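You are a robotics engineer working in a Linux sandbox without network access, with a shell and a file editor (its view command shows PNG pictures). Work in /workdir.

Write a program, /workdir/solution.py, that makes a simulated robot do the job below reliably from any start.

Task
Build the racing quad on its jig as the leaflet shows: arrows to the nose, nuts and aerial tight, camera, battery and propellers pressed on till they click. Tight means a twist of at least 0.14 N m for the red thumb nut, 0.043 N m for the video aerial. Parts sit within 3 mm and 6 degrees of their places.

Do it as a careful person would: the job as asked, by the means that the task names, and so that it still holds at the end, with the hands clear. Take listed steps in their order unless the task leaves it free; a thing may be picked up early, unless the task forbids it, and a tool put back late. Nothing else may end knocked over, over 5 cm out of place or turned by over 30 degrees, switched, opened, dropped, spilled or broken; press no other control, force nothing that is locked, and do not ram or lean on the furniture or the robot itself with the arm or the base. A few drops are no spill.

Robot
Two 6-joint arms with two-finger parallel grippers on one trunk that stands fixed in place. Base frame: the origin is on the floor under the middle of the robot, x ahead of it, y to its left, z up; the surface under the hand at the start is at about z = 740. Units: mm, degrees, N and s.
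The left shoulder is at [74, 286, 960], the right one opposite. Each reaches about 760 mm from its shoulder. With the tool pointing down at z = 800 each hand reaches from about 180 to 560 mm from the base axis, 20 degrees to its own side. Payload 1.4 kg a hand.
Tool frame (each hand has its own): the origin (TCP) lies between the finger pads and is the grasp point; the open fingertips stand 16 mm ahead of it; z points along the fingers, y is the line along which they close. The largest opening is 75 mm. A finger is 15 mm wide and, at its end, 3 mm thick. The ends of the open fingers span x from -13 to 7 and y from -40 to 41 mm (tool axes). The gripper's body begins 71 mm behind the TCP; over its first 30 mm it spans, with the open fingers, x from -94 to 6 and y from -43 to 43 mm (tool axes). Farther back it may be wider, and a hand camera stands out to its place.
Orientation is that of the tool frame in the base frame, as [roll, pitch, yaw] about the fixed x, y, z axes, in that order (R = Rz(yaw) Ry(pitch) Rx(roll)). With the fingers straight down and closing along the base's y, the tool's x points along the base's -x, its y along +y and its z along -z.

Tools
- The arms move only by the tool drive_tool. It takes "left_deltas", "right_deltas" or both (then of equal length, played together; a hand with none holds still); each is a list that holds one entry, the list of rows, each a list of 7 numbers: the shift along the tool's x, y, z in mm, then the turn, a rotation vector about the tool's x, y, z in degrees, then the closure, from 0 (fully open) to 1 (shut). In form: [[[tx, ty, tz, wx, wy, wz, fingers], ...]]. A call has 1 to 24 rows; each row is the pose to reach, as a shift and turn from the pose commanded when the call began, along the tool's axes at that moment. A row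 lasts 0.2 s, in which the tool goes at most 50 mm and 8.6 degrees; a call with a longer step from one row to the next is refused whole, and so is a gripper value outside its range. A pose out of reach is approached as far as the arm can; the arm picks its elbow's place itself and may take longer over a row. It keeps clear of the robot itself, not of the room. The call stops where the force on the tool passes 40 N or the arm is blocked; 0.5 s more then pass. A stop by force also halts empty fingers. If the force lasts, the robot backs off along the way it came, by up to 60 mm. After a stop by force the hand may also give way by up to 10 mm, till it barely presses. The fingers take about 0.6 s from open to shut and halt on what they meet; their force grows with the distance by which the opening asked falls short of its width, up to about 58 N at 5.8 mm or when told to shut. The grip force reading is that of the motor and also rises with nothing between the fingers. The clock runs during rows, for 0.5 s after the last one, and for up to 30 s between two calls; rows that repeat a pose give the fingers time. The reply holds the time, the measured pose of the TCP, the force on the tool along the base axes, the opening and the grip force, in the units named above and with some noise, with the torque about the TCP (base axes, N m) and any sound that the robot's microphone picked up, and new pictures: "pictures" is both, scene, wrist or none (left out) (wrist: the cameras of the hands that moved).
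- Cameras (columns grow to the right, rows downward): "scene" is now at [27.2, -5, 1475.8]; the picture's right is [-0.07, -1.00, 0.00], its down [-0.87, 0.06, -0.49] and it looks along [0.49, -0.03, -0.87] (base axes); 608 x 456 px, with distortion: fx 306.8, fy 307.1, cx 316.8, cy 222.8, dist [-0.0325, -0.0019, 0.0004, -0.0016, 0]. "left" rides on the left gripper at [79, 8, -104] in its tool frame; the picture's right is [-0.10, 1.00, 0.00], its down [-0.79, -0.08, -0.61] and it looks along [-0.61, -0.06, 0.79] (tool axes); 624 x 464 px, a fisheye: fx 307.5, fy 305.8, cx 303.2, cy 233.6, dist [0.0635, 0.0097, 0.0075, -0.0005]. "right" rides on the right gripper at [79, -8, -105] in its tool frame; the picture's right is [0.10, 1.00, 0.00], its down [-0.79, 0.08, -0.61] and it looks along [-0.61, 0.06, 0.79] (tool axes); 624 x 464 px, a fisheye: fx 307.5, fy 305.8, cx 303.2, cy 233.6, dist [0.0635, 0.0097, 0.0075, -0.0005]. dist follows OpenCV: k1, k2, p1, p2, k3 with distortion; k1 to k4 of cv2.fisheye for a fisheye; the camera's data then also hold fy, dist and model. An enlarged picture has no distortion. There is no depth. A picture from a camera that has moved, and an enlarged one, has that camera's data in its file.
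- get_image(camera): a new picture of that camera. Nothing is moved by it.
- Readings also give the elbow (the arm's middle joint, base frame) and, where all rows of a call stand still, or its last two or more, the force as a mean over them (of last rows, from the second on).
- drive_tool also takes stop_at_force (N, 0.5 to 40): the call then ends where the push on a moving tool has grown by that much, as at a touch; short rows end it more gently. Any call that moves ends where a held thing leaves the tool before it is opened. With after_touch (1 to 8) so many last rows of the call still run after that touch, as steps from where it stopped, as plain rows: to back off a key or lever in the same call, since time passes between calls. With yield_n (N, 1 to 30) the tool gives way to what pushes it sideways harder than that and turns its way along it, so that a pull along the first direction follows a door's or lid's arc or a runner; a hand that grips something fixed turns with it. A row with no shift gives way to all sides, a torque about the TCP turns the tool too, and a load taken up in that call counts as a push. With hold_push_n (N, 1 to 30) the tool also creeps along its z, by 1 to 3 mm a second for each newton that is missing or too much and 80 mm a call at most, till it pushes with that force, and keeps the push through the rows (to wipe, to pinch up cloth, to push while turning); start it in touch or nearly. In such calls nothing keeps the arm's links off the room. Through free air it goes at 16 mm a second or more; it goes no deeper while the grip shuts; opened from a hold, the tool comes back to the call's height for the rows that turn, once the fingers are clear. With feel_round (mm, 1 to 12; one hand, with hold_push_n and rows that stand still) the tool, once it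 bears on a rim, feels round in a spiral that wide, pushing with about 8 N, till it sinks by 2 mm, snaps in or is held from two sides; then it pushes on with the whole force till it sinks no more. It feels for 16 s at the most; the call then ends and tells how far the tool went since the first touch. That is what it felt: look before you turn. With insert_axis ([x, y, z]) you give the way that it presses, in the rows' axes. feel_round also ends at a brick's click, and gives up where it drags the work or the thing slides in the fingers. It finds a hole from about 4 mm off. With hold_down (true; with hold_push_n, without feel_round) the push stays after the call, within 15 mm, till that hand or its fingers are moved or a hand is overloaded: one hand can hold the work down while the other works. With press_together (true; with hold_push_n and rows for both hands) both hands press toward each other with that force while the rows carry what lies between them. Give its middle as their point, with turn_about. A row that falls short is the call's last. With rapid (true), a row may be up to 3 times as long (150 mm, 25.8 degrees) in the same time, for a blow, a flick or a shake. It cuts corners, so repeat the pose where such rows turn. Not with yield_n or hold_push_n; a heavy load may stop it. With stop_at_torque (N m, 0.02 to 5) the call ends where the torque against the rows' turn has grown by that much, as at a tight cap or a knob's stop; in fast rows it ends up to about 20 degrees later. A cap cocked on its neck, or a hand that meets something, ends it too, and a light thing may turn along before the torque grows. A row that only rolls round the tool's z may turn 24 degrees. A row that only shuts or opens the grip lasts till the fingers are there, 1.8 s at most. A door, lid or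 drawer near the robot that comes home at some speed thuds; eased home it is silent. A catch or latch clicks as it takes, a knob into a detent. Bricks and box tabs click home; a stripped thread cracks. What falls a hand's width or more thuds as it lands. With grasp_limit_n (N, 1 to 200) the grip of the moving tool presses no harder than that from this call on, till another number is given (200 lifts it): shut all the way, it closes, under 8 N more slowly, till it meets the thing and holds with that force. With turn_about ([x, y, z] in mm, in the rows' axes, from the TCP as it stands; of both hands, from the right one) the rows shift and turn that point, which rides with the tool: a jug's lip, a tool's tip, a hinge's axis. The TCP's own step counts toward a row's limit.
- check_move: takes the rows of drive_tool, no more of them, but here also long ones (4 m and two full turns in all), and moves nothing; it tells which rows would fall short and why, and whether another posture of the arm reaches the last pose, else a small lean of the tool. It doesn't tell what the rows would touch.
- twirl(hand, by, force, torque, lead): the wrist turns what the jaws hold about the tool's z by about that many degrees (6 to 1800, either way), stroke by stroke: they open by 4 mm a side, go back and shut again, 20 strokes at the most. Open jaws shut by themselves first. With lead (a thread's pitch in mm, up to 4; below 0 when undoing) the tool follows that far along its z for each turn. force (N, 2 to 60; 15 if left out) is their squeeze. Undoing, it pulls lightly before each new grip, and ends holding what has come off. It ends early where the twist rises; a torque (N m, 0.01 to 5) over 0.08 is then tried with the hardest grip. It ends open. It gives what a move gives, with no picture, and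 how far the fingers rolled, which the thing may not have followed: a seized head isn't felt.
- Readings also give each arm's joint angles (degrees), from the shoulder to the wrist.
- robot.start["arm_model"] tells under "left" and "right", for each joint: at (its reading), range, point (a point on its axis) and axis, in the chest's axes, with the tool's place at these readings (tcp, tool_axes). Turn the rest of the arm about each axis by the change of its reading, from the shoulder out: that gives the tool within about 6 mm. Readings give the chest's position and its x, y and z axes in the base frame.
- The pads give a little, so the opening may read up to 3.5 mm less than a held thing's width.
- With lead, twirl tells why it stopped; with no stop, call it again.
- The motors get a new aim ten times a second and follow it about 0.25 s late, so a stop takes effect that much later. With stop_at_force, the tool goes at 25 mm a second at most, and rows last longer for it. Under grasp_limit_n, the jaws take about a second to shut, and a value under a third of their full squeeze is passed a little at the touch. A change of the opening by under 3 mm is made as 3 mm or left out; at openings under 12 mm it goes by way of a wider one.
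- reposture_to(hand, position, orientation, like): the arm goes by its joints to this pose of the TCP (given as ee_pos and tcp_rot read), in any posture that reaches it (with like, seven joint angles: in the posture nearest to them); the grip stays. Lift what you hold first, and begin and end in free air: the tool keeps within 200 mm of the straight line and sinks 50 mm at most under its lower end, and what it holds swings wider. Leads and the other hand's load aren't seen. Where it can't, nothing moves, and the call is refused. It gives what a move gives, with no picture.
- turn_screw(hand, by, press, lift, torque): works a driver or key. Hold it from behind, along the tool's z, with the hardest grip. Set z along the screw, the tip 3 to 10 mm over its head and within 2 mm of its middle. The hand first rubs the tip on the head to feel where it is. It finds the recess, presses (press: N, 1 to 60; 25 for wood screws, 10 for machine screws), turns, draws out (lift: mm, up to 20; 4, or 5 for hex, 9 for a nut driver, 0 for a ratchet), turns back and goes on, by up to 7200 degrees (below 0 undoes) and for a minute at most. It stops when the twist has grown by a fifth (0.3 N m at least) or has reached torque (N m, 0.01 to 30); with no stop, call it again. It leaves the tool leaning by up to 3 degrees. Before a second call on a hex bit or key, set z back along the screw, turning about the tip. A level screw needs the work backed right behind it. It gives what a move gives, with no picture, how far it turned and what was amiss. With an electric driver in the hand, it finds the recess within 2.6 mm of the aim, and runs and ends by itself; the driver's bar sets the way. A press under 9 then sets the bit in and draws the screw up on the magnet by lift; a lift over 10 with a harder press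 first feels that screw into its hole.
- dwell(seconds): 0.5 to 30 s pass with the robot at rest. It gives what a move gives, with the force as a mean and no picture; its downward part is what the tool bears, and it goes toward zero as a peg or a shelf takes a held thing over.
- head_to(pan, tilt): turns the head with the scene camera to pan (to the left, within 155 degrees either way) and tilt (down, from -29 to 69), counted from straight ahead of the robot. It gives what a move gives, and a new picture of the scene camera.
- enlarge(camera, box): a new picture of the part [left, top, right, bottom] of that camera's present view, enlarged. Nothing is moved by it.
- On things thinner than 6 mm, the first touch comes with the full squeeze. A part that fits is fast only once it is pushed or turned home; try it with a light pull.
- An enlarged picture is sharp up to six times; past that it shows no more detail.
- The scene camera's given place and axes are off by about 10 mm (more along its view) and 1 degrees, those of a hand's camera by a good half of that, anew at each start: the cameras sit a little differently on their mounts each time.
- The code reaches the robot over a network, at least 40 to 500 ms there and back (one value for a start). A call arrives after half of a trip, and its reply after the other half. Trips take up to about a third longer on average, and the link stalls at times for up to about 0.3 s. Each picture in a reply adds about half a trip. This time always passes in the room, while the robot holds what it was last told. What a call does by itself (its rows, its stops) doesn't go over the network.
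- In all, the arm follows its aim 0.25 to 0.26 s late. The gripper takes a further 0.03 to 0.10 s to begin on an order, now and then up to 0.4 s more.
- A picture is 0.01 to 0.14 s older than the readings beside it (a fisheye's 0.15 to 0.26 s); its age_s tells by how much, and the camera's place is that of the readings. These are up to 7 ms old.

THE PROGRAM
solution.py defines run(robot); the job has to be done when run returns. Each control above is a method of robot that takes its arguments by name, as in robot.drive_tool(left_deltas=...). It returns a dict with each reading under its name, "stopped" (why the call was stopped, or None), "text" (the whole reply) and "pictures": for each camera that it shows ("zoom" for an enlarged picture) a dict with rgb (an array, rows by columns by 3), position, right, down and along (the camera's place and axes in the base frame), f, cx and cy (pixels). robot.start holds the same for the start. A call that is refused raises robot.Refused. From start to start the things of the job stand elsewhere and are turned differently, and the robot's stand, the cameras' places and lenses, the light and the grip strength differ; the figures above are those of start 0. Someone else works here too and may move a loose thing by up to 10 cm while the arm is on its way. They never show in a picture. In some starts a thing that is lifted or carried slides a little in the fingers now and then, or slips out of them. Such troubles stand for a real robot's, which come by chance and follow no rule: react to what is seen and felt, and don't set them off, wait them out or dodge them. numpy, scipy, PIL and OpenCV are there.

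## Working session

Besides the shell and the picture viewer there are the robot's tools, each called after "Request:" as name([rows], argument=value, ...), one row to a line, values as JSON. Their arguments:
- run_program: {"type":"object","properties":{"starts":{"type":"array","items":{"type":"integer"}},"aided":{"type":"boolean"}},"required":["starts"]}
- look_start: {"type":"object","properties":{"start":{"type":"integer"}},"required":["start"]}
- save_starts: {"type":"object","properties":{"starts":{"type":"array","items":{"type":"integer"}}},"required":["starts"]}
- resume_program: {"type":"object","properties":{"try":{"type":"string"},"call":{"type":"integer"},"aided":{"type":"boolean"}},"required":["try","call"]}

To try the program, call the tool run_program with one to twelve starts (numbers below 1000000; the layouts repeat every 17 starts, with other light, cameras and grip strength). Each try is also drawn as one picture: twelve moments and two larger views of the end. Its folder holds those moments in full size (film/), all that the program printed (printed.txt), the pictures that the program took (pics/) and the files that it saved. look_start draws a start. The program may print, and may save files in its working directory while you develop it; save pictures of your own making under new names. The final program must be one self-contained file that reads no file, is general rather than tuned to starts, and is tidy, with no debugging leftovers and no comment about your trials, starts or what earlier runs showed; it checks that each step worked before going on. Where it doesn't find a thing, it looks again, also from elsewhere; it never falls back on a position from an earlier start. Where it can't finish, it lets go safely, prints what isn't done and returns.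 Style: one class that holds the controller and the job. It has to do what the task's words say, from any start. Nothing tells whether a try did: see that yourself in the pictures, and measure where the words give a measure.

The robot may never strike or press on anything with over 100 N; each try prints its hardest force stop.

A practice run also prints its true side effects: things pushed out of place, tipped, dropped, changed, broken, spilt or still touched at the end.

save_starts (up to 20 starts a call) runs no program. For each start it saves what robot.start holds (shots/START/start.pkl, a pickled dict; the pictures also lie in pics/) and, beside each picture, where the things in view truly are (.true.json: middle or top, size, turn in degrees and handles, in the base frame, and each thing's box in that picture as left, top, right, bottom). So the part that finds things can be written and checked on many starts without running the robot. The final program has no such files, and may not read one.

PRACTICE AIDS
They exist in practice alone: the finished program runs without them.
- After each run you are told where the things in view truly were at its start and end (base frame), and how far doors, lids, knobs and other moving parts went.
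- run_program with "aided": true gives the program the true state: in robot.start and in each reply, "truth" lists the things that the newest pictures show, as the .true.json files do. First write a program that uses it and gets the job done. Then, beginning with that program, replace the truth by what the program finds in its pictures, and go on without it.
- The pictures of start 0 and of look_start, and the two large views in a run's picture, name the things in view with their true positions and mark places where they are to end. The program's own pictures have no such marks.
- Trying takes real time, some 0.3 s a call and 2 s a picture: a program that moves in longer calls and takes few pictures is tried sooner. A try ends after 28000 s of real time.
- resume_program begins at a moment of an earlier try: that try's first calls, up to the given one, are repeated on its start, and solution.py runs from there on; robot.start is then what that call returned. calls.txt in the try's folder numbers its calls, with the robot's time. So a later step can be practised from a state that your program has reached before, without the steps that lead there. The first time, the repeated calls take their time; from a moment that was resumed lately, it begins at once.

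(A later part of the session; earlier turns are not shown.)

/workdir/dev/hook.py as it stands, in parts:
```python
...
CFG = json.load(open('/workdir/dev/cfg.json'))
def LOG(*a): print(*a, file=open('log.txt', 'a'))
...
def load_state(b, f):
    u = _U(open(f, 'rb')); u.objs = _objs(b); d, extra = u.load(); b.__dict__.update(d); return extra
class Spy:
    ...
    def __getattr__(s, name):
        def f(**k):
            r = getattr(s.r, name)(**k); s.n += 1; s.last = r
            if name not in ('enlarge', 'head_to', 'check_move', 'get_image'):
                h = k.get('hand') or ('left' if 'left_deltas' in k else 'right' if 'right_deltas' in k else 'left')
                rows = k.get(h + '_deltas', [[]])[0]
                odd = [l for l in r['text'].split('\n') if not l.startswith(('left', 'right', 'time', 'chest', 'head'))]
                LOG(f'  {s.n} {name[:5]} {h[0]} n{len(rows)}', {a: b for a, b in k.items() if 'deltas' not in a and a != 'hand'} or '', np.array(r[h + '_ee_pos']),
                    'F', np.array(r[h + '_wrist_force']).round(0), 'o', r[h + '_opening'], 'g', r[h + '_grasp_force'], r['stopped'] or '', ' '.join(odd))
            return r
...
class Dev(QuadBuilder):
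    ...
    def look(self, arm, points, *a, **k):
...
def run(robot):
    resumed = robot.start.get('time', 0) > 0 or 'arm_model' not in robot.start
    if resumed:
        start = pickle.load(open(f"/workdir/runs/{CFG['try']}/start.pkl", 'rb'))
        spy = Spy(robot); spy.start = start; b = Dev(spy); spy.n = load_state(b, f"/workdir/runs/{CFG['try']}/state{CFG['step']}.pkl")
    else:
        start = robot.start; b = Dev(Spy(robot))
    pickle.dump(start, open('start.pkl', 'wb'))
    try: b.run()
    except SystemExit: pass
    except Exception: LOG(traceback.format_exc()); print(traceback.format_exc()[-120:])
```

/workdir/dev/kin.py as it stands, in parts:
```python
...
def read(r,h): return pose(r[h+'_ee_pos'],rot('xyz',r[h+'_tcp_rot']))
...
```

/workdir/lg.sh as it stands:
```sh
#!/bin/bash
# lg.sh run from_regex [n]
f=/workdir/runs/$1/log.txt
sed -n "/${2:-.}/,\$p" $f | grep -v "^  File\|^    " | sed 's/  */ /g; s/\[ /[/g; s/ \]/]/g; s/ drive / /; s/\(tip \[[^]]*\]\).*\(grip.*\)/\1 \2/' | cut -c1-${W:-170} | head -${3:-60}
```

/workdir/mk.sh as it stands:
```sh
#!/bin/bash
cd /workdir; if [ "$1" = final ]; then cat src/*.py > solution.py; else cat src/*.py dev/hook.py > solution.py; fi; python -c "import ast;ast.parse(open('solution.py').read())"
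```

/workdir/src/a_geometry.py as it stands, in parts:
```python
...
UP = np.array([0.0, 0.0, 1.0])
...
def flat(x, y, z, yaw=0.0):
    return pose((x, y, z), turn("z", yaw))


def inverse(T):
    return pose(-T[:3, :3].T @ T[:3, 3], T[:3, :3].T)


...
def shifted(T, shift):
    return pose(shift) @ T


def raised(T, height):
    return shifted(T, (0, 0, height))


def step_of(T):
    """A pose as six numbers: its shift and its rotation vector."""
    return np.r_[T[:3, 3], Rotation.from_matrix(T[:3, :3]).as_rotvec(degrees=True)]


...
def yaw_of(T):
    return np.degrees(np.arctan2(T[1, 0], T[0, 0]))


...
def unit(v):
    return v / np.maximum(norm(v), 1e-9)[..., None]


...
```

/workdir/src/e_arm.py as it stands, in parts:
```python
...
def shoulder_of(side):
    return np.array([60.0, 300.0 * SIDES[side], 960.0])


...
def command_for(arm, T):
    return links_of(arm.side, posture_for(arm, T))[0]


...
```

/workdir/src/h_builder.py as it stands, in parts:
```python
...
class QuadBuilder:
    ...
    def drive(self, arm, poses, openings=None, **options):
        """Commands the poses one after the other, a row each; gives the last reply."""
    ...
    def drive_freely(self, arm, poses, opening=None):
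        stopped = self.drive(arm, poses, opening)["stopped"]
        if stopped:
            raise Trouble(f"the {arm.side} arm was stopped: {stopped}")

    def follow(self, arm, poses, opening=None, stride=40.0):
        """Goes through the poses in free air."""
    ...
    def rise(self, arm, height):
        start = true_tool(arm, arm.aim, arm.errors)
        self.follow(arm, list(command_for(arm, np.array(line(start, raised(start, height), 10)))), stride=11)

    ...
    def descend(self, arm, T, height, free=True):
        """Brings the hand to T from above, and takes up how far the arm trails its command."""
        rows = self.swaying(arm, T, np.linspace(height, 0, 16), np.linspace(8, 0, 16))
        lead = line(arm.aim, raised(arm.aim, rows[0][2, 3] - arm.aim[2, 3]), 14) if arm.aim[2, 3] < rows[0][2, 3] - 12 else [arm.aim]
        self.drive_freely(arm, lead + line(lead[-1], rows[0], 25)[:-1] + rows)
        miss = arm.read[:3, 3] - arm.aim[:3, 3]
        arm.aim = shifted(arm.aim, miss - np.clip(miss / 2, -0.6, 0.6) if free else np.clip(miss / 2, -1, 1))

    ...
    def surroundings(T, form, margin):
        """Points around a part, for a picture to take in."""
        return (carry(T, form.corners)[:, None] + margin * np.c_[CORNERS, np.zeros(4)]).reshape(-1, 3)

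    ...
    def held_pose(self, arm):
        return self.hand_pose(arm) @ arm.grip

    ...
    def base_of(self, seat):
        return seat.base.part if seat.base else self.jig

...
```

View /workdir/start0/pics/000_scene.png

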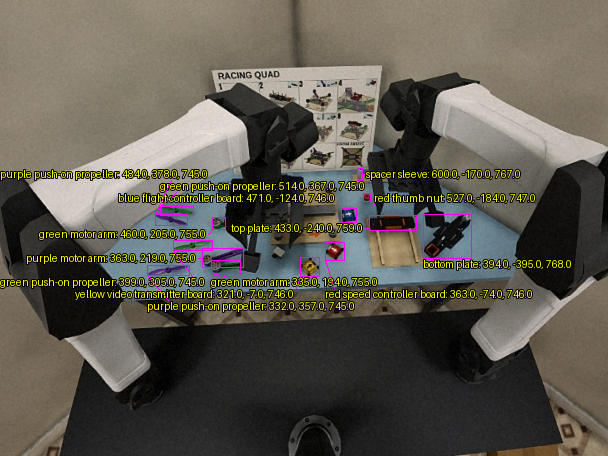

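```bash
cd /workdir && ls runs | tr '\n' ' '; for r in runs/015*; do echo $r; grep "^MOVE" $r/log.txt | tr '\n' ';'; echo; done; cat dev/t19.py dev/rp.py dev/t15.py; cat dev/cfg.json
```

```text
002_start1 003_start0 004_start0 004_start1 004_start10 004_start11 004_start2 004_start3 004_start4 004_start5 004_start6 004_start7 004_start8 004_start9 005_start9 006_start10 007_start0 007_start3 008_start11 008_start12 008_start13 008_start14 009_start0 009_start1 009_start10 009_start11 009_start12 009_start13 009_start14 009_start15 009_start2 009_start3 009_start4 009_start5 009_start6 009_start7 009_start8 009_start9 010_start0 010_start12 010_start4 010_start7 011_start0 011_start1 011_start10 011_start4 012_start2 012_start9 013_start0 013_start12 013_start4 013_start7 014_start0 014_start12 014_start4 014_start7 015_start0 015_start12 015_start4 015_start7 runs/015_start0
MOVE 0 done 0 call 23;MOVE 1 done 0 call 54;MOVE 2 done 0 call 64;MOVE 3 done 0 call 74;
runs/015_start12
MOVE 0 done 0 call 25;MOVE 1 done 1 call 47;MOVE 2 done 2 call 65;MOVE 3 done 3 call 84;MOVE 4 done 4 call 103;MOVE 5 done 5 call 120;MOVE 6 done 6 call 140;MOVE 7 done 7 call 160;MOVE 8 done 8 call 179;MOVE 9 done 8 call 199;MOVE 10 done 8 call 214;MOVE 11 done 8 call 230;
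runs/015_start4
MOVE 0 done 0 call 23;MOVE 1 done 1 call 44;MOVE 2 done 2 call 65;MOVE 3 done 3 call 84;MOVE 4 done 4 call 101;MOVE 5 done 5 call 119;MOVE 6 done 6 call 137;
runs/015_start7
MOVE 0 done 0 call 23;MOVE 1 done 1 call 46;MOVE 2 done 2 call 64;MOVE 3 done 3 call 82;MOVE 4 done 4 call 106;MOVE 5 done 5 call 137;MOVE 6 done 6 call 157;MOVE 7 done 7 call 185;MOVE 8 done 8 call 208;MOVE 9 done 8 call 224;MOVE 10 done 8 call 241;MOVE 11 done 9 call 276;MOVE 12 done 9 call 325;MOVE 13 done 10 call 349;MOVE 14 done 10 call 361;
exec(open('/workdir/dev/rp.py').read().split("if __name__")[0])
def state(run,k):
    b=Dev(Spy(Rob(run)));load_state(b,f'/workdir/runs/{run}/state{k}.pkl');return b
def nextmove(b):
    step=[s for s in b.steps if any(x.part is None for x in s)][0];return b.plan([x for x in step if x.part is None])
if __name__=='__main__':
    b=state('015_start12',10);m=nextmove(b);arm=m.arm;T=raised(m.start@m.grasp.T,60);C=command_for(arm,T);print(C[:3,3],posture_of('left',C))
    for rd in (521.7,365.8,851.5),(527.6,368.7,860):
        R=pose(rd,C[:3,:3]);H=true_tool(arm,R,arm.errors);q=posture_of('left',R);_,e,w=links_of('left',q)
        for mid,n in b.walls:
            d=lambda p:np.round((mid-p)@n)
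            print(n,'tcp',d(H[:3,3]),'elbow',d(e),'wrist',d(w),'lean',d(carry(H,WRIST_IN_TOOL)),'corners',d(carry(H,[(-94,43,-71),(-94,-43,-71),(6,43,-101),(6,-43,-101)])),'cam',d(carry(H,(79,8,-104))),'n in tool',n@H[:3,:3])
# replay of saved looks
import sys,os,glob
os.environ['OMP_NUM_THREADS']='1';os.environ['OPENBLAS_NUM_THREADS']='1'
for _f in sorted(glob.glob('/workdir/src/*.py'))+['/workdir/dev/hook.py']: exec(compile(open(_f).read(),_f,'exec'))
def LOG(*a): print(' '.join(' '.join(map(str,a)).split()))
def picture(run,n):
    C=[l.split() for l in open(f'/workdir/runs/{run}/calls.txt')];k=sum(c[3].startswith('enlarge') and int(c[0])>n for c in C if c[0].isdigit())
    f=sorted(glob.glob(f'/workdir/runs/{run}/pics/*_zoom.json'))[-1-k][:-5];p=json.load(open(f+'.json'));p={k:np.array(v) if isinstance(v,list) else v for k,v in p.items()};p['rgb']=cv2.imread(f+'.png')[...,::-1].copy();return p
class Rob:
    Refused=KeyError
    def __init__(s,run): s.run=run;s.start=pickle.load(open(f'/workdir/runs/{run}/start.pkl','rb'))
    def enlarge(s,**k): return dict(pictures=dict(zoom=picture(s.run,s.n)))
_B={}
def builder(run,n):
    if 'b' not in _B: _B['b']=Dev(Spy(Rob(run)))
    b=_B['b'];b.robot.r=Rob(run);b.robot.r.n=n;b.robot.n=n-1
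    side,points,a,k=load_state(b,f'/workdir/runs/{run}/look{n}.pkl');arm=[x for x in b.arms if x.side==side][0]
    for t in b.scene:
        t.__dict__.setdefault('sought',0)
    return b,arm,points,a,k
def looks(run): return sorted(int(f.split('look')[-1][:-4]) for f in glob.glob(f'/workdir/runs/{run}/look*.pkl'))
def replay(run,n):
    b,arm,points,a,k=builder(run,n)
    try: v=b.look(arm,points,*a,**k)
    except Trouble as e: print('TROUBLE',e);v=None
    return b,arm,v
def resid(view,things,scene,sc=2):
    im=cv2.resize((np.clip(view.rgb/255,0,1)**.6*255).astype('u1'),None,fx=sc,fy=sc,interpolation=cv2.INTER_CUBIC)
    for t in things:
        s=visible_edges(view,t,scene,500)
        if len(s.points)<4: continue
        find_edges(s,5);m=misses(s)[0];uv=(pixels(view,carry(t.T,s.points))+.5)*sc-.5
        for p,n,d,k in zip(uv,s.normal,m,s.match):
            q=p+n*d*sc*6
            if k>.25: cv2.line(im,tuple((p*16).astype(int)),tuple((q*16).astype(int)),(0,255,0),1,cv2.LINE_AA,4)
            cv2.circle(im,tuple((p*16).astype(int)),20,(255,255,0) if k>.25 else (255,0,255),-1,cv2.LINE_AA,4)
    return im
os.chdir('/workdir/v')
if __name__=='__main__':
    for n in map(int,sys.argv[2:]) if sys.argv[2:] else looks(sys.argv[1]): replay(sys.argv[1],n)
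exec(open('/workdir/dev/lib.py').read())
S=pickle.load(open('/workdir/dev/scenes.pkl','rb'))
B=QuadBuilder.__new__(QuadBuilder);B.forms=F=make_forms();B.grasps=G=make_grasps()
B.arms=arms=[Record(side=h,errors=0*ERROR_SIZES,last_look=np.zeros(6)) for h in SIDES]
def load(s):
    scene=[body(n,F[n],T) for n,T in S[s][0]];lf=[b for b in scene if b.name=='leaflet'][0]
    B.scene=[b for b in scene if b is not lf];B.walls=S[s][1]+[(lf.T[:3,3],lf.T[:3,:3]@turn('y',20)[:,0])]
    for b in B.scene: b.loose=b.name not in WOODEN
    B.jig=scene[0];x,y=scene[0].T[:2,3];x0=max(x-235,190);B.table=np.array([(x0,y-700),(x+150,y-330),(x+150,y+330),(x0,y+700)]);B.steps=make_steps()
    return B.scene,B.walls
def pitch(T): return np.degrees(np.arctan2(-T[2,0],-T[2,2]))
def sim(s,stop=None):
    load(s);out=[];t0=time.time()
    for step in B.steps:
        for _ in range(12):
            seats=[x for x in step if x.part is None]
            if not seats: break
            if stop==seats[0].name: return seats
            nm=''.join(w[:2] for w in seats[0].name.split())
            try: m=B.plan(seats)
            except Trouble:
                out.append('**'+nm);p=[b for b in B.scene if b.loose and b.name==seats[0].name] or [body(seats[0].name,F[seats[0].name],None)]
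                m=Record(part=p[0],seat=seats[0],goal=B.base_of(seats[0]).T@seats[0].T,final=True)
            else:
                if m.cost>14 or not m.final: out.append(''.join(w[:2] for w in m.part.name.split())+f":{m.arm.side[0]}{pitch(m.start@m.grasp.T):.0f}/{m.cost:.0f}"+'>'*(not m.final))
            m.part.T=m.goal
            if m.final: m.seat.part=m.part;m.part.loose=False
    print(s,'%.0fs'%(time.time()-t0),' '.join(out),flush=True)
if __name__=='__main__':
  for s in map(int,sys.argv[1:]): sim(s)
{"until":12}
```

```bash
cd /workdir && head -5 runs/015_start7/calls.txt | cut -c1-150; sed -n '239,245p' runs/015_start7/calls.txt | cut -c1-150; ./lg.sh 015_start7 "MOVE 10 " 70 | cut -c1-200
```

```text
1 2.0 s drive_tool
2 4.2 s drive_tool
3 5.5 s head_to
4 5.8 s enlarge
5 6.2 s enlarge
239 603.7 s drive_tool
240 605.2 s drive_tool
241 606.8 s drive_tool
242 611.1 s drive_tool
243 617.0 s drive_tool
244 621.3 s drive_tool
245 625.4 s drive_tool
MOVE 10 done 8 call 241
 pick camera right cost 0.4 final w 19.2 at [2. -0. 32.] pitch 0 0 open 35.2 35.2 from [286. 142. 740.] to [419. -85. 764.]
 242 l n16 [297. 341.3 1120.7] F [-1. -1. -2.] o 44.2 g 0.1 
 243 r n24 [419.8 -81.8 1012.9] F [-1. -1. -0.] o 34.8 g 0.0 
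 244 r n18 [276.1 159. 836.7] F [-1. -2. -2.] o 34.8 g 0.0 
 245 r n17 [273.8 162.8 813.5] F [-2. -2. -1.] o 34.8 g 0.0 
 miss [-2.4 -0.3 -3.8] [-0.2 0.2 0.1] r497
 246 LOOK f586 0.2s tip [-0.7 -0.8 -0.7 -0.2 -0.1 0.1] ji80 grar59 ca65
 247 r n17 [278. 164.2 779.9] F [-1. -4. 1.] o 34.8 g 0.1 
 miss [0.5 0.1 2.] [0.1 0.2 0.] r497
 248 LOOK f894 0.3s tip [-0.8 0.2 -0.5 -0. -0.1 -0.1] ca43
 249 r n19 [278.8 165.2 780.8] F [0. -2. 0.] o 34.8 g 0.2 
 miss [0.5 1.6 2.4] [0.3 0.1 0.2] r497
 250 LOOK f892 0.3s tip [-0.2 -0.4 -0.6 -0.1 -0. -0.] ca53
 251 r n19 [278.4 164.7 780.3] F [-0. -1. -1.] o 34.8 g 0.1 
 miss [0. 0.6 1.5] [0.3 0.1 0.1] r497
 252 LOOK f892 0.3s tip [-0.4 0.1 -0.1 -0. -0. -0.] ca45
 253 r n19 [279.1 163.1 779.5] F [0. 0. -0.] o 34.8 g 0.0 
 miss [0.4 -0.7 0.7] [0.3 0.2 -0.1] r497
 254 LOOK f894 0.4s tip [-0.2 -0.1 -0.2 -0. -0. -0.] ca48
 255 r n1 {'grasp_limit_n': 45.0} [279.3 162.8 778.2] F [1. 2. 3.] o 18.2 g 40.0 
 256 r n5 [279.2 159.4 808.6] F [-1. -3. -1.] o 18.2 g 40.6 
 257 r n23 [410.2 -71.7 841.6] F [-0. -0. 0.] o 18.2 g 40.1 
 258 r n17 [410.9 -71.6 816.5] F [1. 0. -1.] o 18.2 g 40.1 
 miss [0.2 -0.3 -0.6] [0.3 -0.4 -0.] r417
 259 LOOK f890 1.1s tip [0.6 0.6 0.7 0.1 -0.2 -0.] grip [-1.1 0. -2.1 0.1 -1. 0.1] SLID
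 260 r n18 [410.7 -73.2 813.8] F [-0. 0. -0.] o 18.2 g 40.2 
 miss [-0.4 -0.2 -0.3] [0.4 0.2 -0.] r417
 261 LOOK f893 1.1s tip [-0.1 0.6 -0. 0. -0.1 -0.] grip [-0.1 -0. -0.1 0.1 0.6 0.] 
 insert miss [0.3 0.3 19.1 -0.1 -0.2 -0.] entry 13.7
 262 r n23 [413.2 -72.5 808.2] F [-0. 0. 7.] o 18.2 g 40.0 
 inserted [-1.1 2.4 13.6 0.8 0.3 -0.1]
 263 LOOK f886 0.9s tip [0. -0.1 0.9 0. -0. -0.] grip [0.9 -0.1 -0.2 -0. -1.9 -0.] SLID
 is_on False [-0.3 3.4 15. 0.8 2.1 -0.1]
 264 r n3 [408.7 -76.3 812.] F [-0. 0. -0.] o 18.2 g 40.1 
 265 r n1 [411.3 -73.8 831.4] F [1. -0. -0.] o 18.2 g 40.2 
 266 r n17 [412.3 -71.2 812.5] F [1. 0. 0.] o 17.9 g 40.3 
 miss [1.2 1.2 -0.4] [0.5 -0.3 -0.2] r418
 267 LOOK f891 0.9s tip [0.2 0.3 -0.3 0. -0.1 0.] grip [0.1 -0.1 -0. 0. 0. 0.1] 
 268 r n18 [412. -72.2 813.4] F [0. 0. 0.] o 17.9 g 39.4 
 miss [1. 0.3 -0.1] [0.5 0. -0.1] r418
 269 LOOK f892 0.9s tip [0.1 0.2 0. 0. -0. 0.] grip [-0. -0.1 0.1 0.1 -0. 0.] 
 insert miss [0.3 1.7 19.4 0. 0.5 -0.] entry 13.7
 270 r n23 [411.2 -72.6 797.2] F [0. 1. 4.] o 17.9 g 40.0 
 271 r n5 [410.9 -72.5 796.8] F [-1. -0. 4.] o 17.9 g 40.8 
 inserted [-0. 0.1 2.9 0.2 0.5 -0.]
 272 LOOK f895 0.8s tip [-0.2 -0.2 0.2 -0. 0. 0.] grip [-0.1 -0.1 0.2 -0. -0.5 0.1] 
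 is_on True [0.3 0.8 3.4 0.2 0.9 -0.1]
 273 r n1 [411. -73.6 797.2] F [-3. -2. 3.] o 17.9 g 40.4 
 274 r n1 [409.5 -73.6 793.1] F [-1. -0. -0.] o 35.1 g 0.1 
 275 r n4 [410.1 -74. 821.] F [3. 1. 0.] o 35.1 g 0.1 
 276 LOOK f878 0.7s tip [0.3 0.6 -0.4 0.1 -0.2 0.1] ji78 bopl59 grar68 puar66 rebo65 blbo53 ca57
MOVE 11 done 9 call 276
 pick sleeve right cost 0.0 final w 12 at [3. -0. 42.] pitch 0 0 open 28.0 24.0 from [537. -232. 746.] to [420. -60. 764.]
 277 r n7 [526.9 -227.6 848.4] F [-2. -1. 1.] o 28.1 g 0.0 
 278 r n17 [525.4 -226.7 827.2] F [-1. -0. 0.] o 28.1 g 0.1 
 miss [-1.2 -1.6 -1.3] [-0.2 -0.1 0.] r480
 279 LOOK f706 0.1s tip [-0.8 0.2 0.7 -0.1 -0.2 0.1] ji100 ra90 ae60 sl74 sl78
 280 r n17 [528.5 -225.2 791.6] F [-2. -1. 0.] o 28.1 g 0.1 
 miss [0.8 -0.5 3.7] [0. -0.4 0.1] r481
 281 LOOK f895 0.1s tip [0.3 0.7 0.5 0.1 -0.1 -0.1] ra93 ae49 sl70 sl75
 282 r n19 [528.8 -225.8 789.2] F [-0. -0. -0.] o 28.1 g 0.1 
 miss [1.6 -0.3 1.6] [0.1 -0.8 -0.] r480
 283 LOOK f895 0.1s tip [-0. 0.1 0.1 -0. -0.1 0.] ra94 ae50 sl71 sl75
 284 r n19 [527.7 -225.5 787.7] F [0. 0. 0.] o 28.1 g 0.1 
 miss [0.5 -0.1 0.1] [0.1 -0.5 -0.1] r481
 285 LOOK f896 0.1s tip [-0.1 -0.3 -0.1 -0. -0. 0.] ra90 ae60 sl73 sl67
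 286 r n1 {'grasp_limit_n': 45.0} [526.8 -225.8 785.7] F [-2. 0. -0.] o 10.4 g 42.1 
 287 r n5 [523.8 -226.5 817.8] F [1. 0. -1.] o 10.9 g 0.5 
 288 r n24 [435. -102. 862.5] F [3. 1. -1.] o 10.4 g 41.5 
```

```bash
cd /workdir && ./ed <<'E'
sub('dev/hook.py','''spy.n = load_state(b, f"/workdir/runs/{CFG['try']}/state{CFG['step']}.pkl")''','''spy.n = load_state(b, f"/workdir/runs/{CFG['try']}/{CFG['state']}.pkl")
        if CFG['state'].startswith('look'): spy.n = int(CFG['state'][4:]) - 1''',
"    try: b.run()\n","    try: (experiment if 'experiment' in globals() else Dev.run)(b)\n",
"'o', r[h + '_opening']","*(('T', np.array(r[h + '_ft_torque']) * 100) if CFG.get('torque') else ()), 'o', r[h + '_opening']")
E
cat > dev/extra.py <<'E'
def experiment(b):
    arm=b.arms[1];part=arm.held;seat=b.steps[5][0];G=lambda:b.base_of(seat).T@seat.T
    def see():
        b.look(arm,b.surroundings(G(),part.form,15));LOG('   at',step_of(inverse(G())@b.held_pose(arm)), 'read',arm.read[:3,3])
    see()
    for n,rows in (5,5),(10,5),(15,5),(22,5),(30,5):
        r=b.drive(arm,[arm.aim]*rows,hold_push_n=n,insert_axis=list(-arm.aim[2,:3]));LOG('t',r['time'],list(r.keys()) if n==5 else '')
        see()
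    r=b.drive(arm,[arm.aim]*2);see()
E
echo '{"try":"015_start7","state":"look272"}' > dev/cfg.json; ./mk.sh
```

```text
(no output)
```

Request:
resume_program(try="015_start7", call=271)

```text
start 7: the program ran to its end; ended at 712 s after 13 calls; force stops 0; side effects: quad camera is still touched; picture: runs/016_start7/film.png
truly, at the start (base frame, mm): bottom plate middle [344.0, -408.0, 768.0], turned 127.0 degrees; green motor arm middle [252.0, 175.0, 755.0], turned 98.0 degrees; green motor arm middle [382.0, 206.0, 755.0], turned 86.0 degrees; purple motor arm middle [333.0, 230.0, 755.0], turned 59.0 degrees; purple motor arm middle [431.0, 175.0, 755.0], turned 97.0 degrees; red speed controller board middle [234.0, -165.0, 747.0], turned -135.0 degrees; blue flight controller board middle [420.0, -323.0, 746.0], turned 115.0 degrees; yellow video transmitter board middle [476.0, -186.0, 746.0], turned 70.0 degrees; top plate middle [362.0, -240.0, 759.0], turned -90.0 degrees; spacer sleeve middle [529.0, -170.0, 767.0], turned -90.0 degrees; spacer sleeve middle [529.0, -225.0, 767.0], turned -90.0 degrees; green push-on propeller middle [508.0, 385.0, 745.0], turned -33.0 degrees; green push-on propeller middle [313.0, 354.0, 745.0], turned -105.0 degrees; purple push-on propeller middle [404.0, 359.0, 745.0], turned -101.0 degrees; purple push-on propeller middle [284.0, 396.0, 745.0], turned -87.0 degrees; red thumb nut middle [298.0, -3.0, 747.0], turned 87.0 degrees
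truly, at the end (base frame, mm): bottom plate middle [414.0, -2.0, 790.0], turned -89.0 degrees; green motor arm middle [461.0, -47.0, 780.0], turned -44.0 degrees; green motor arm middle [367.0, 47.0, 780.0], turned 134.0 degrees; purple motor arm middle [462.0, 47.0, 780.0], turned 44.0 degrees; purple motor arm middle [367.0, -47.0, 780.0], turned -135.0 degrees; red speed controller board middle [414.0, -1.0, 775.0], turned -89.0 degrees; blue flight controller board middle [414.0, 0.0, 787.0], turned -89.0 degrees; yellow video transmitter board middle [414.0, 0.0, 799.0], turned -89.0 degrees; top plate middle [362.0, -240.0, 759.0], turned -90.0 degrees; spacer sleeve middle [529.0, -170.0, 767.0], turned -90.0 degrees; spacer sleeve middle [529.0, -225.0, 767.0], turned -90.0 degrees; green push-on propeller middle [508.0, 385.0, 745.0], turned -33.0 degrees; green push-on propeller middle [313.0, 354.0, 745.0], turned -105.0 degrees; purple push-on propeller middle [404.0, 359.0, 745.0], turned -101.0 degrees; purple push-on propeller middle [284.0, 396.0, 745.0], turned -87.0 degrees; red thumb nut middle [298.0, -3.0, 747.0], turned 87.0 degrees
```

```bash
cd /workdir && cat runs/016_start7/log.txt | sed 's/  */ /g' | cut -c1-420; tail -3 runs/016_start7/calls.txt
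```

```text
 272 LOOK f895 0.9s tip [-0.3 0.1 0.3 -0. -0. -0. ] ji66 bopl55 grar56 puar71 rebo51 blbo39 ca48 grip [-0.2 -0. 0.5 -0.1 -1.3 0.1] SLID
 at [-0.2 0.7 3.2 0.2 1.7 -0.1] read [411.7 -73.2 797.1]
 273 drive r n5 {'hold_push_n': 5, 'insert_axis': [np.float64(-0.005792264561034276), np.float64(0.03309903655519904), np.float64(0.9994352922777805)]} [410.6 -72.1 796.6] F [1. 0. 5.] o 17.9 g 40.4 
t 697.5 ['stopped', 'text', 'time', 'left_ee_pos', 'left_tcp_rot', 'left_wrist_force', 'left_mean force', 'left_ft_torque', 'left_opening', 'left_grasp_force', 'left_joint angles', 'left_elbow', 'right_ee_pos', 'right_tcp_rot', 'right_wrist_force', 'right_mean force', 'right_ft_torque', 'right_opening', 'right_grasp_force', 'right_joint angles', 'right_elbow', "right joints allow a turn about the tool's z of", 'chest
 274 LOOK f895 0.7s tip [ 0. 0. 0.3 0. -0. 0. ] ji66 bopl51 grar60 puar67 rebo47 blbo46 ca45 grip [-0.1 -0.1 0.2 0. 0.6 -0. ] SLID
 at [-0. 0.7 3. 0.2 1.1 -0.1] read [411.6 -73. 796.8]
 275 drive r n5 {'hold_push_n': 10, 'insert_axis': [np.float64(-0.005792264561034276), np.float64(0.03309903655519904), np.float64(0.9994352922777805)]} [410.8 -72.2 795.9] F [-2. 0. 8.] o 17.9 g 40.2 
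t 700.4 
 276 LOOK f895 0.7s tip [-0.3 0. 0.8 -0. -0. -0. ] ji64 bopl55 grar54 puar70 rebo45 blbo42 ca36 grip [ 0. -0.1 0.1 0. -0. -0. ] 
 at [-0.1 0.7 2.7 0.3 1.1 -0.1] read [411.9 -72.9 795.8]
 277 drive r n5 {'hold_push_n': 15, 'insert_axis': [np.float64(-0.005792264561034276), np.float64(0.03309903655519904), np.float64(0.9994352922777805)]} [410.4 -71.7 794.8] F [-3. -1. 12.] o 17.9 g 40.2 
t 703.3 
 278 LOOK f895 0.7s tip [-0.1 0.4 1. 0.1 -0.1 -0. ] ji67 bopl56 grar57 puar72 rebo43 blbo46 ca36 grip [-0. -0.2 0.1 -0. 0.1 0.1] 
 at [-0.1 0.8 2.4 0.5 0.8 -0.2] read [411.9 -73.1 794.8]
 279 drive r n5 {'hold_push_n': 22, 'insert_axis': [np.float64(-0.005792264561034276), np.float64(0.03309903655519904), np.float64(0.9994352922777805)]} [410.6 -72.4 792.7] F [-3. -1. 18.] o 17.9 g 40.4 heard: snap
t 706.2 
 280 LOOK f896 0.7s tip [-0.4 0.7 1.5 0. -0.1 -0.1] ji65 bopl59 grar53 puar73 rebo31 blbo38 ca46 grip [-0.7 -0.3 1.1 0.4 -0.5 -0. ] SLID
 at [-1.1 0.8 0.4 1. 1. -0.3] read [411.8 -73.4 792.6]
 281 drive r n5 {'hold_push_n': 30, 'insert_axis': [np.float64(-0.005792264561034276), np.float64(0.03309903655519904), np.float64(0.9994352922777805)]} [410.7 -72.4 791.3] F [-5. -1. 25.] o 17.9 g 40.4 
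t 709.1 
 282 LOOK f896 0.7s tip [-0.2 0.2 1.5 0. -0. -0. ] ji71 bopl57 grar54 puar77 rebo24 blbo17 ca55 grip [-0.1 -0.2 0.1 0. -0. 0.1] 
 at [-1.1 0.8 0.2 1.1 0.9 -0.3] read [412. -73.2 791.4]
 283 drive r n2 [410.7 -72.4 791.3] F [-6. -1. 24.] o 17.9 g 40.4 
 284 LOOK f896 0.9s tip [ 0. 0.1 0.9 0.1 -0. 0. ] ji64 bopl58 grar54 puar72 rebo40 blbo41 ca63 grip [-0.4 -0.3 0.7 0.1 -0.7 0.1] SLID
 at [-1.8 1. -0.1 1.3 1.5 -0.4] read [411.9 -73.2 791.4]
282 709.3 s enlarge
283 711.3 s drive_tool
284 711.5 s enlarge
```

```bash
cd /workdir && ./lg.sh 015_start7 " 288 r\| 288 drive" 75 | cut -c1-170 | grep -v "^ miss"
```

```text
 288 r n24 [435. -102. 862.5] F [3. 1. -1.] o 10.4 g 41.5 
 289 r n14 [413.1 -41.4 885.6] F [-2. -0. -0.] o 10.4 g 41.7 
 290 r n17 [412.4 -39.7 866.3] F [1. 1. 1.] o 10.4 g 41.6 
 291 LOOK f888 1.1s tip [0.4 -0.5 0.1 0.1 -0.1 0.2] grip [-0.3 0.1 -1.5 -0.3 -0.4 -0.1] SLID
 insert miss [1.5 1. 59.8 -0.2 0.5 -0.6] entry 54.3
 292 r n23 [415.8 -38.1 858.9] F [0. -0. 6.] o 10.4 g 41.7 
 inserted [0.6 -2.2 52.4 -0.9 -0.2 0.1]
 293 LOOK f863 1.1s tip [0.6 -0.7 0.9 -0. -0. 0.1] grip [-0. -0. -0. 0. -0.1 -0.] 
 is_on False [0.8 -3. 53.4 -0.8 -0.2 0.2]
 294 r n3 [414.1 -39.1 869.4] F [0. -0. -0.] o 10.4 g 42.2 
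 295 r n1 [411.6 -39.4 883.2] F [-1. -0. -2.] o 10.4 g 41.8 
 296 r n17 [413.9 -37.8 866.7] F [-1. -1. -1.] o 10.4 g 42.2 
 297 LOOK f887 0.5s tip [-0.4 0.9 -0.1 0.1 0.1 -0.2] grip [-0. -0.1 0. -0.1 -0. -0.] 
 298 r n18 [413.9 -40.1 864.] F [-2. -1. -0.] o 10.4 g 42.5 
 299 LOOK f888 0.5s tip [0.4 -0.3 -0.1 0. -0. 0.] grip [0. -0.1 0.1 0.1 -0. 0.] 
 300 r n18 [413.6 -39.2 866.2] F [-2. -1. 0.] o 10.4 g 42.1 
 301 LOOK f888 0.4s tip [0.1 0.2 0.1 0. 0. -0.] grip [0. -0.1 0.1 0. -0.1 -0.] 
 insert miss [2.1 -0.8 60.3 0. -0.1 0.] entry 54.3
 302 r n23 [415.1 -38.9 859.] F [0. -0. 7.] o 10.4 g 41.4 
 inserted [0.8 -1.6 52.9 -0.7 -0.5 0.3]
 303 LOOK f865 1.0s tip [0.5 -0.6 0.7 0. 0.1 0.2] grip [-0. -0.1 0.1 -0.1 0.1 0.] 
 is_on False [0.5 -3. 53.4 -0.8 -0.7 0.8]
 304 r n3 [412.5 -39.8 867.1] F [-3. -2. -0.] o 10.4 g 41.8 
 305 r n1 [411.4 -40.2 883.8] F [-2. -0. -1.] o 10.4 g 41.7 
 306 r n17 [413.4 -38.7 866.5] F [-0. 0. 0.] o 10.4 g 42.3 
 307 LOOK f887 0.4s tip [0.2 0.3 -0.4 0. 0.1 -0.1] grip [-0. -0.1 0.1 0.1 -0.1 -0.] 
 insert miss [1.9 -1.3 60.3 -0.2 -0.3 0.3] entry 54.3
 308 r n23 [414.4 -37.1 859.2] F [0. 0. 7.] o 10.4 g 41.2 
 inserted [2.3 -2.6 53. -0.9 -1. 0.2]
 309 LOOK f866 1.2s tip [0.5 -0.6 0.8 0. 0. 0.1] grip [0.2 -0.1 -0.2 0.1 -0. 0.] SLID
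 is_on False [2.8 -3.3 53.6 -0.7 -1. 0.]
 310 r n3 [412.7 -39. 867.5] F [0. 0. 0.] o 10.4 g 41.8 
TROUBLE the sleeve did not go on
 311 r n3 [412.8 -39.3 895.6] F [2. 2. -1.] o 10.4 g 41.8 
 312 r n20 [263.7 -95.1 810.2] F [-0. 1. 0.] o 10.4 g 41.4 
 313 r n17 [264.2 -98. 804.1] F [-2. -1. 1.] o 0.0 g 7.8 stopped in row 5 (right hand): the held thing left the tool; the commanded pose is now the measured one stopped i
TROUBLE in recover the sleeve slipped out of the fingers
 314 r n3 [262.7 -98.8 832.2] F [-0. 0. -1.] o 0.0 g 7.6 
 315 r n14 [299.8 -340.7 1123.4] F [0. 1. -0.] o 0.0 g 7.3 
SURVEY gone [] new n 22
MOVE 12 done 9 call 325
 pick sleeve right cost 0.1 final w 12 at [3. -0. 42.] pitch 0 0 open 28.0 28.0 from [536. -176. 746.] to [419. -60. 764.]
 326 r n20 [528.7 -171.3 851.7] F [3. 1. 1.] o 28.1 g 0.0 
 327 r n17 [527.3 -169.1 828.9] F [-1. -0. -1.] o 28.1 g 0.0 
 328 LOOK f661 0.1s tip [0. 0.8 0.3 0.1 -0.1 -0.] ji80 ra100 bopl59 grar75 sl69
 329 r n17 [528.2 -168. 791.5] F [-1. 0. 0.] o 28.1 g 0.0 
 330 LOOK f894 0.1s tip [-0.2 1. 0.1 0. -0.1 -0.] ji74 ra100 sl63
 331 r n19 [529.8 -170.2 791.] F [-0. -0. 1.] o 28.1 g 0.1 
 332 LOOK f896 0.1s tip [-0. 0.2 0. 0. -0. 0.] ji77 ra100 sl64
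 333 r n19 [528.6 -168.4 790.4] F [-2. 0. -0.] o 28.1 g 0.0 
 334 LOOK f894 0.1s tip [0.3 0.2 0.3 0.1 -0. 0.] ji75 ra100 sl63
 335 r n19 [529.5 -169.8 790.4] F [0. -0. 1.] o 28.1 g 0.1 
 336 LOOK f896 0.1s tip [-0.4 -0. -0.1 -0.1 -0. 0.1] ji79 ra100 sl64
 337 r n1 {'grasp_limit_n': 45.0} [528.5 -169.4 788.7] F [1. 1. 2.] o 10.9 g 39.4 
 338 r n4 [525.9 -170.7 819.9] F [-0. 0. -1.] o 10.9 g 39.7 
 339 r n24 [432.4 -101.6 859.5] F [2. 1. 1.] o 10.9 g 40.3 
 340 r n19 [412.8 -40.4 888.9] F [2. 2. 1.] o 10.9 g 39.8 
 341 r n17 [413.7 -40. 869.4] F [0. -0. 0.] o 10.9 g 39.8 
 342 LOOK f884 0.4s tip [0.4 -0.1 0.2 0. 0.1 0.1] grip [-0.5 0.1 -1.7 -0.3 -0.4 -0.] SLID
 insert miss [0.2 -1.4 61.5 -0.5 0.4 0.1] entry 54.3
 343 r n23 [412.6 -40.3 846.8] F [-0. 0. 1.] o 10.4 g 38.3 
 344 r n18 [413. -39. 807.2] F [0. 1. 4.] o 10.4 g 37.8 
 inserted [0.1 0.3 -0.4 -0.2 0.3 0.1]
 345 LOOK f898 1.0s tip [0.7 -0.8 0.3 -0. -0. 0.1] grip [0.4 0. 0.1 0.2 -0.4 -0.] 
```

```bash
cd /workdir && ./ed <<'E'
sub('dev/hook.py',"{a: b for a, b in k.items() if 'deltas' not in a and a != 'hand'} or ''","' '.join(f'{a[:9]}={b}' for a, b in k.items() if 'deltas' not in a and a not in ('hand', 'insert_axis'))")
E
cat > dev/extra.py <<'E'
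def experiment(b):
    arm=b.arms[1];part=arm.held;seat=b.steps[6][0];G=lambda:b.base_of(seat).T@seat.T
    def see():
        b.look(arm,b.surroundings(raised(G(),30),part.form,15));LOG('   at',step_of(inverse(G())@b.held_pose(arm)), 'read',arm.read[:3,3])
    see()
    r=b.drive(arm,[arm.aim]*3,hold_push_n=8,feel_round=5,insert_axis=list(-arm.aim[2,:3]));LOG(r['text']);see()
    r=b.drive(arm,[arm.aim]*5,hold_push_n=1,insert_axis=list(-arm.aim[2,:3]));LOG(r['time']);see()
    arm.aim=arm.read
    for k in range(4):
        r=b.drive(arm,[raised(arm.aim,5)]);LOG(arm.aim[:3,3])
E
echo '{"try":"015_start7","state":"look293"}' > dev/cfg.json; ./mk.sh
```

```text
(no output)
```

Request:
resume_program(try="015_start7", call=292)

```text
start 7: the program ran to its end; ended at 772 s after 9 calls; force stops 0; side effects: quad sleeve1 is still touched; picture: runs/017_start7/film.png
truly, at the start (base frame, mm): bottom plate middle [344.0, -408.0, 768.0], turned 127.0 degrees; green motor arm middle [252.0, 175.0, 755.0], turned 98.0 degrees; green motor arm middle [382.0, 206.0, 755.0], turned 86.0 degrees; purple motor arm middle [333.0, 230.0, 755.0], turned 59.0 degrees; purple motor arm middle [431.0, 175.0, 755.0], turned 97.0 degrees; red speed controller board middle [234.0, -165.0, 747.0], turned -135.0 degrees; blue flight controller board middle [420.0, -323.0, 746.0], turned 115.0 degrees; yellow video transmitter board middle [476.0, -186.0, 746.0], turned 70.0 degrees; top plate middle [362.0, -240.0, 759.0], turned -90.0 degrees; spacer sleeve middle [529.0, -170.0, 767.0], turned -90.0 degrees; spacer sleeve middle [529.0, -225.0, 767.0], turned -90.0 degrees; green push-on propeller middle [508.0, 385.0, 745.0], turned -33.0 degrees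; green push-on propeller middle [313.0, 354.0, 745.0], turned -105.0 degrees; purple push-on propeller middle [404.0, 359.0, 745.0], turned -101.0 degrees; purple push-on propeller middle [284.0, 396.0, 745.0], turned -87.0 degrees; red thumb nut middle [298.0, -3.0, 747.0], turned 87.0 degrees
truly, at the end (base frame, mm): bottom plate middle [414.0, -1.0, 790.0], turned -89.0 degrees; green motor arm middle [461.0, -47.0, 780.0], turned -44.0 degrees; green motor arm middle [367.0, 47.0, 780.0], turned 134.0 degrees; purple motor arm middle [461.0, 47.0, 780.0], turned 44.0 degrees; purple motor arm middle [367.0, -47.0, 780.0], turned -135.0 degrees; red speed controller board middle [414.0, 0.0, 775.0], turned -89.0 degrees; blue flight controller board middle [414.0, 0.0, 787.0], turned -89.0 degrees; yellow video transmitter board middle [414.0, 0.0, 799.0], turned -89.0 degrees; top plate middle [362.0, -240.0, 759.0], turned -90.0 degrees; spacer sleeve middle [529.0, -170.0, 767.0], turned -90.0 degrees; spacer sleeve middle [420.0, -53.0, 843.0], turned 143.0 degrees; green push-on propeller middle [508.0, 385.0, 745.0], turned -33.0 degrees; green push-on propeller middle [313.0, 354.0, 745.0], turned -105.0 degrees; purple push-on propeller middle [404.0, 359.0, 745.0], turned -101.0 degrees; purple push-on propeller middle [284.0, 396.0, 745.0], turned -87.0 degrees; red thumb nut middle [298.0, -3.0, 747.0], turned 87.0 degrees
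```

```bash
cd /workdir && cat runs/017_start7/log.txt | sed 's/  */ /g' | grep -v "^left" | cut -c1-420; tail -12 runs/017_start7/calls.txt
```

```text
 293 LOOK f632 0.5s tip [ 0.7 -0.3 0.4 -0.1 0. -0.1] ji83 bopl65 grar91 grar67 puar69 yebo71 grip [-0. -0. 0. 0. 0. 0.] 
 at [ 101.8 2.6 53.1 -0.7 1. -149.1] read [415.5 -36.8 859. ]
 294 drive r n3 hold_push=8 feel_roun=5 [418.8 -40.1 858.1] F [-2. -0. 9.] o 10.4 g 41.3 the right tool went since the first touch: [1.4, 0.6, 0.1]
time: 764.9
right_ee_pos: [418.8, -40.1, 858.1]
right_tcp_rot: [176.6, -2.6, 118.8]
right_wrist_force: [-1.6, -0.2, 9.4]
right_mean force: [-0.56, -1.52, 8.75]
right_ft_torque: [-0.15, 0.08, -0.01]
right_opening: 10.4
right_grasp_force: 41.3
right_joint angles: [29.3, 38.2, 0.0, 82.1, 56.2, 87.4, 90.6]
right_elbow: [220.0, -210.1, 1168.1]
right joints allow a turn about the tool's z of: [20.0, -210.0]
the right tool went since the first touch: [1.4, 0.6, 0.1]
chest position: [-0.3, -0.0, 960.0]
chest axes: [[1.0, 0.0, 0.0002], [0.0, 1.0, 0.0], [-0.0002, 0.0, 1.0]]
head pan, tilt: [0.0, 57.9]
 295 LOOK f637 0.4s tip [-1.5 2. 1.2 -0. 0.4 -0.3] ji85 bopl64 grar89 grar71 puar68 yebo74 grip [-0. -0.1 0.1 0. -0. 0. ] 
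 at [ 100.3 3.4 52.9 -3.5 0.4 -148.6] read [418.9 -38.9 857.9]
 296 drive r n5 hold_push=1 [418.7 -40.4 859. ] F [-2. -0. 3.] o 10.4 g 41.7 
767.4
 297 LOOK f640 0.4s tip [ 0.1 0.2 0.1 -0. 0.1 -0.1] ji84 bopl67 grar88 grar75 puar69 yebo72 grip [-0. -0.1 0.1 0. 0. -0. ] 
 at [ 100.4 3.5 53.2 -3.6 0.5 -148.6] read [418.7 -39.1 858.4]
 298 drive r n1 [418.9 -40.6 858.8] F [-2. -0. 1.] o 10.4 g 41.9 
[418.7 -39.1 863.4]
 299 drive r n1 [419.2 -41.3 859.4] F [-1. -0. 1.] o 10.4 g 41.9 
[418.7 -39.1 868.4]
 300 drive r n1 [420.5 -43. 861.6] F [-2. -1. -1.] o 10.4 g 41.5 
[418.7 -39.1 873.4]
 301 drive r n1 [419.9 -43.9 863.3] F [-1. -0. 0.] o 10.4 g 41.5 
[418.7 -39.1 878.4]
290 739.9 s drive_tool
291 740.1 s enlarge
292 746.8 s drive_tool
293 747.1 s enlarge
294 764.9 s drive_tool
295 765.1 s enlarge
296 767.4 s drive_tool
297 767.7 s enlarge
298 769.2 s drive_tool
299 770.2 s drive_tool
300 771.1 s drive_tool
301 772.1 s drive_tool
```

```bash
cd /workdir && cat > dev/t20.py <<'E'
import re,sys,glob,numpy as np
np.set_printoptions(precision=1,suppress=True,linewidth=200)
D={}
for f in sum([glob.glob(f'/workdir/runs/{r}*/log.txt') for r in sys.argv[1:]],[]):
    ph=None
    for l in open(f):
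        if l.startswith(' pick'): ph,k='pick',0
        if 'grasp_lim' in l: ph,k='put',0
        if l.startswith('   miss') and ph:
            v=[float(x) for x in re.findall(r'-?\d+\.?\d*',l)];D.setdefault((ph,min(k,4)),[]).append(v);k+=1
for k,v in sorted(D.items()):
    v=np.array(v);print(k,len(v),'mean',v.mean(0),'sd',v.std(0))
E
python dev/t20.py 015; grep -h "is_on" runs/015*/log.txt | awk '{print $2}' | sort | uniq -c;  grep -h -B3 "is_on False" runs/015*/log.txt | grep "is_on" | sed 's/  */ /g'; grep -h " g [0-9]\.[0-9] \| g [12][0-9]\.[0-9] " runs/015*/log.txt | grep -v " g 0.[0-3]" | sed 's/  */ /g' | cut -c1-120| head -20
```

```text
('pick', 0) 30 mean [  0.2   0.1   0.5   0.   -0.1   0.  380.5] sd [ 0.9  0.9  1.4  0.2  0.2  0.1 86.9]
('pick', 1) 30 mean [  0.6  -0.1   0.9   0.   -0.2   0.  380.6] sd [ 0.9  0.8  1.7  0.2  0.3  0.1 86.9]
('pick', 2) 11 mean [  0.4   0.2   0.7   0.1  -0.1   0.1 420.8] sd [ 0.8  0.7  1.2  0.1  0.2  0.1 95.7]
('pick', 3) 6 mean [  0.2   0.4   0.7   0.2  -0.1   0.  464.7] sd [ 0.4  0.6  0.6  0.1  0.2  0.1 59.3]
('pick', 4) 3 mean [  0.6  -0.4   0.8   0.2  -0.1  -0.2 443.7] sd [ 0.6  0.2  0.8  0.1  0.2  0.1 71.9]
('put', 0) 29 mean [ -0.8  -0.1   0.3  -0.   -0.   -0.  454.8] sd [ 1.   0.8  1.8  0.2  0.3  0.1 49. ]
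('put', 1) 15 mean [ -0.3  -0.1  -0.3   0.   -0.1  -0.1 450.1] sd [ 0.4  0.6  1.   0.2  0.2  0.1 50.8]
('put', 2) 7 mean [  0.5  -0.1  -0.1   0.1   0.   -0.1 457.4] sd [ 0.8  0.6  0.9  0.3  0.2  0.1 22.2]
('put', 3) 3 mean [  0.3   0.1   0.1   0.1   0.   -0.1 438.7] sd [ 0.6  0.4  0.3  0.3  0.   0.1 19.6]
('put', 4) 1 mean [  0.2   0.6   0.9   0.4  -0.2   0.2 432. ] sd [0. 0. 0. 0. 0. 0. 0.]
      8 False
     24 True
 is_on False [-0.2 4.2 7.4 0.6 0.3 -0.5]
 is_on False [ 0.4 2.7 40.8 0.9 2.5 -0.2]
 is_on False [ 0.1 4.9 41.1 0.8 4.4 0.4]
 is_on False [-2.1 3.3 23.9 0.7 0.8 -0.1]
 is_on False [-0.3 3.4 15. 0.8 2.1 -0.1]
 is_on False [ 0.8 -3. 53.4 -0.8 -0.2 0.2]
 is_on False [ 0.5 -3. 53.4 -0.8 -0.7 0.8]
 is_on False [ 2.8 -3.3 53.6 -0.7 -1. 0. ]
 184 drive l n17 [521.4 374.3 770.3] F [-1. -0. 2.] o 31.2 g 0.7 
 287 drive r n5 [ 523.8 -226.5 817.8] F [ 1. 0. -1.] o 10.9 g 0.5 
 313 drive r n17 [264.2 -98. 804.1] F [-2. -1. 1.] o 0.0 g 7.8 stopped in row 5 (right hand): the held thing left the to
 314 drive r n3 [262.7 -98.8 832.2] F [-0. 0. -1.] o 0.0 g 7.6 
 315 drive r n14 [ 299.8 -340.7 1123.4] F [ 0. 1. -0.] o 0.0 g 7.3 
```

```bash
cd /workdir && cat > dev/extra.py <<'E'
def experiment(b):
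    arm=b.arms[1];part=arm.held;seat=b.steps[6][1];e=seat.entry
    base=b.base_of(seat);rel=seat.T@flat(0,0,0,yaw_of(inverse(base.T@seat.T)@b.held_pose(arm)));G=lambda:base.T@rel
    rng=np.random.default_rng(0)
    out=unit((G()[:3,3]-shoulder_of(arm.side))*(1,1,0));side=np.cross(UP,out)
    def see(h=e):
        b.look(arm,np.vstack([b.surroundings(raised(G(),k),part.form,12) for k in (h,0)]));d=(b.held_pose(arm)-G())[:3,3]
        return np.array([d@out,d@side,d[2]-e])
    def go(offs):
        T=G()@inverse(arm.grip);b.drive_freely(arm,list(command_for(arm,np.array([shifted(T,o[0]*out+o[1]*side+(e+o[2])*UP) for o in offs]))))
    def ramp(end,o=(0,0)):
        h=np.arange(end+36,end-1,-3.);s=np.r_[np.linspace(7,1.5,5),np.linspace(1.2,0,len(h)-5)]
        go([(o[0],o[1]+s[0],h[0]-5)]+[(o[0],o[1]+a,z) for a,z in zip(s,h)])
    ring=lambda k:np.array([(1,0,0),(0,.7,.7),(-1,0,0),(0,-.7,-.7)][k%4])
    see();b.rise(arm,20)
    for trial in range(24):
        kind='BCD'[trial%3]
        b.follow(arm,[command_for(arm,shifted(G()@inverse(arm.grip),np.r_[rng.normal(size=2)*15,e+40]))])
        if kind in 'BC':
            b.descend(arm,raised(G()@inverse(arm.grip),e+6),25);m0=see()
            if kind=='B': go([ring(k)*s+(0,0,h) for k,(s,h) in enumerate(zip(np.linspace(7,0,16),np.linspace(10,2.5,16)))]+[(0,0,-h) for h in (0,2,4,6,8,10)])
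            else: go([ring(k)*s*(1,1,.5)+(0,0,h) for k,(s,h) in enumerate(zip(np.linspace(7,1.5,16),np.linspace(10,0,16)))]+[(0,0,-h)+np.array([(0,0,1.5),(0,0,-1.5)][k%2]) for k,h in enumerate(np.linspace(1,9,8))])
        else:
            ramp(1);m0=see();b.rise(arm,20);ramp(-11,-m0[:2])
        m=see();print(kind,m0,m,'IN' if m[2]<-2.5 else '')
        b.rise(arm,25)
E
./mk.sh
```

```text
(no output)
```

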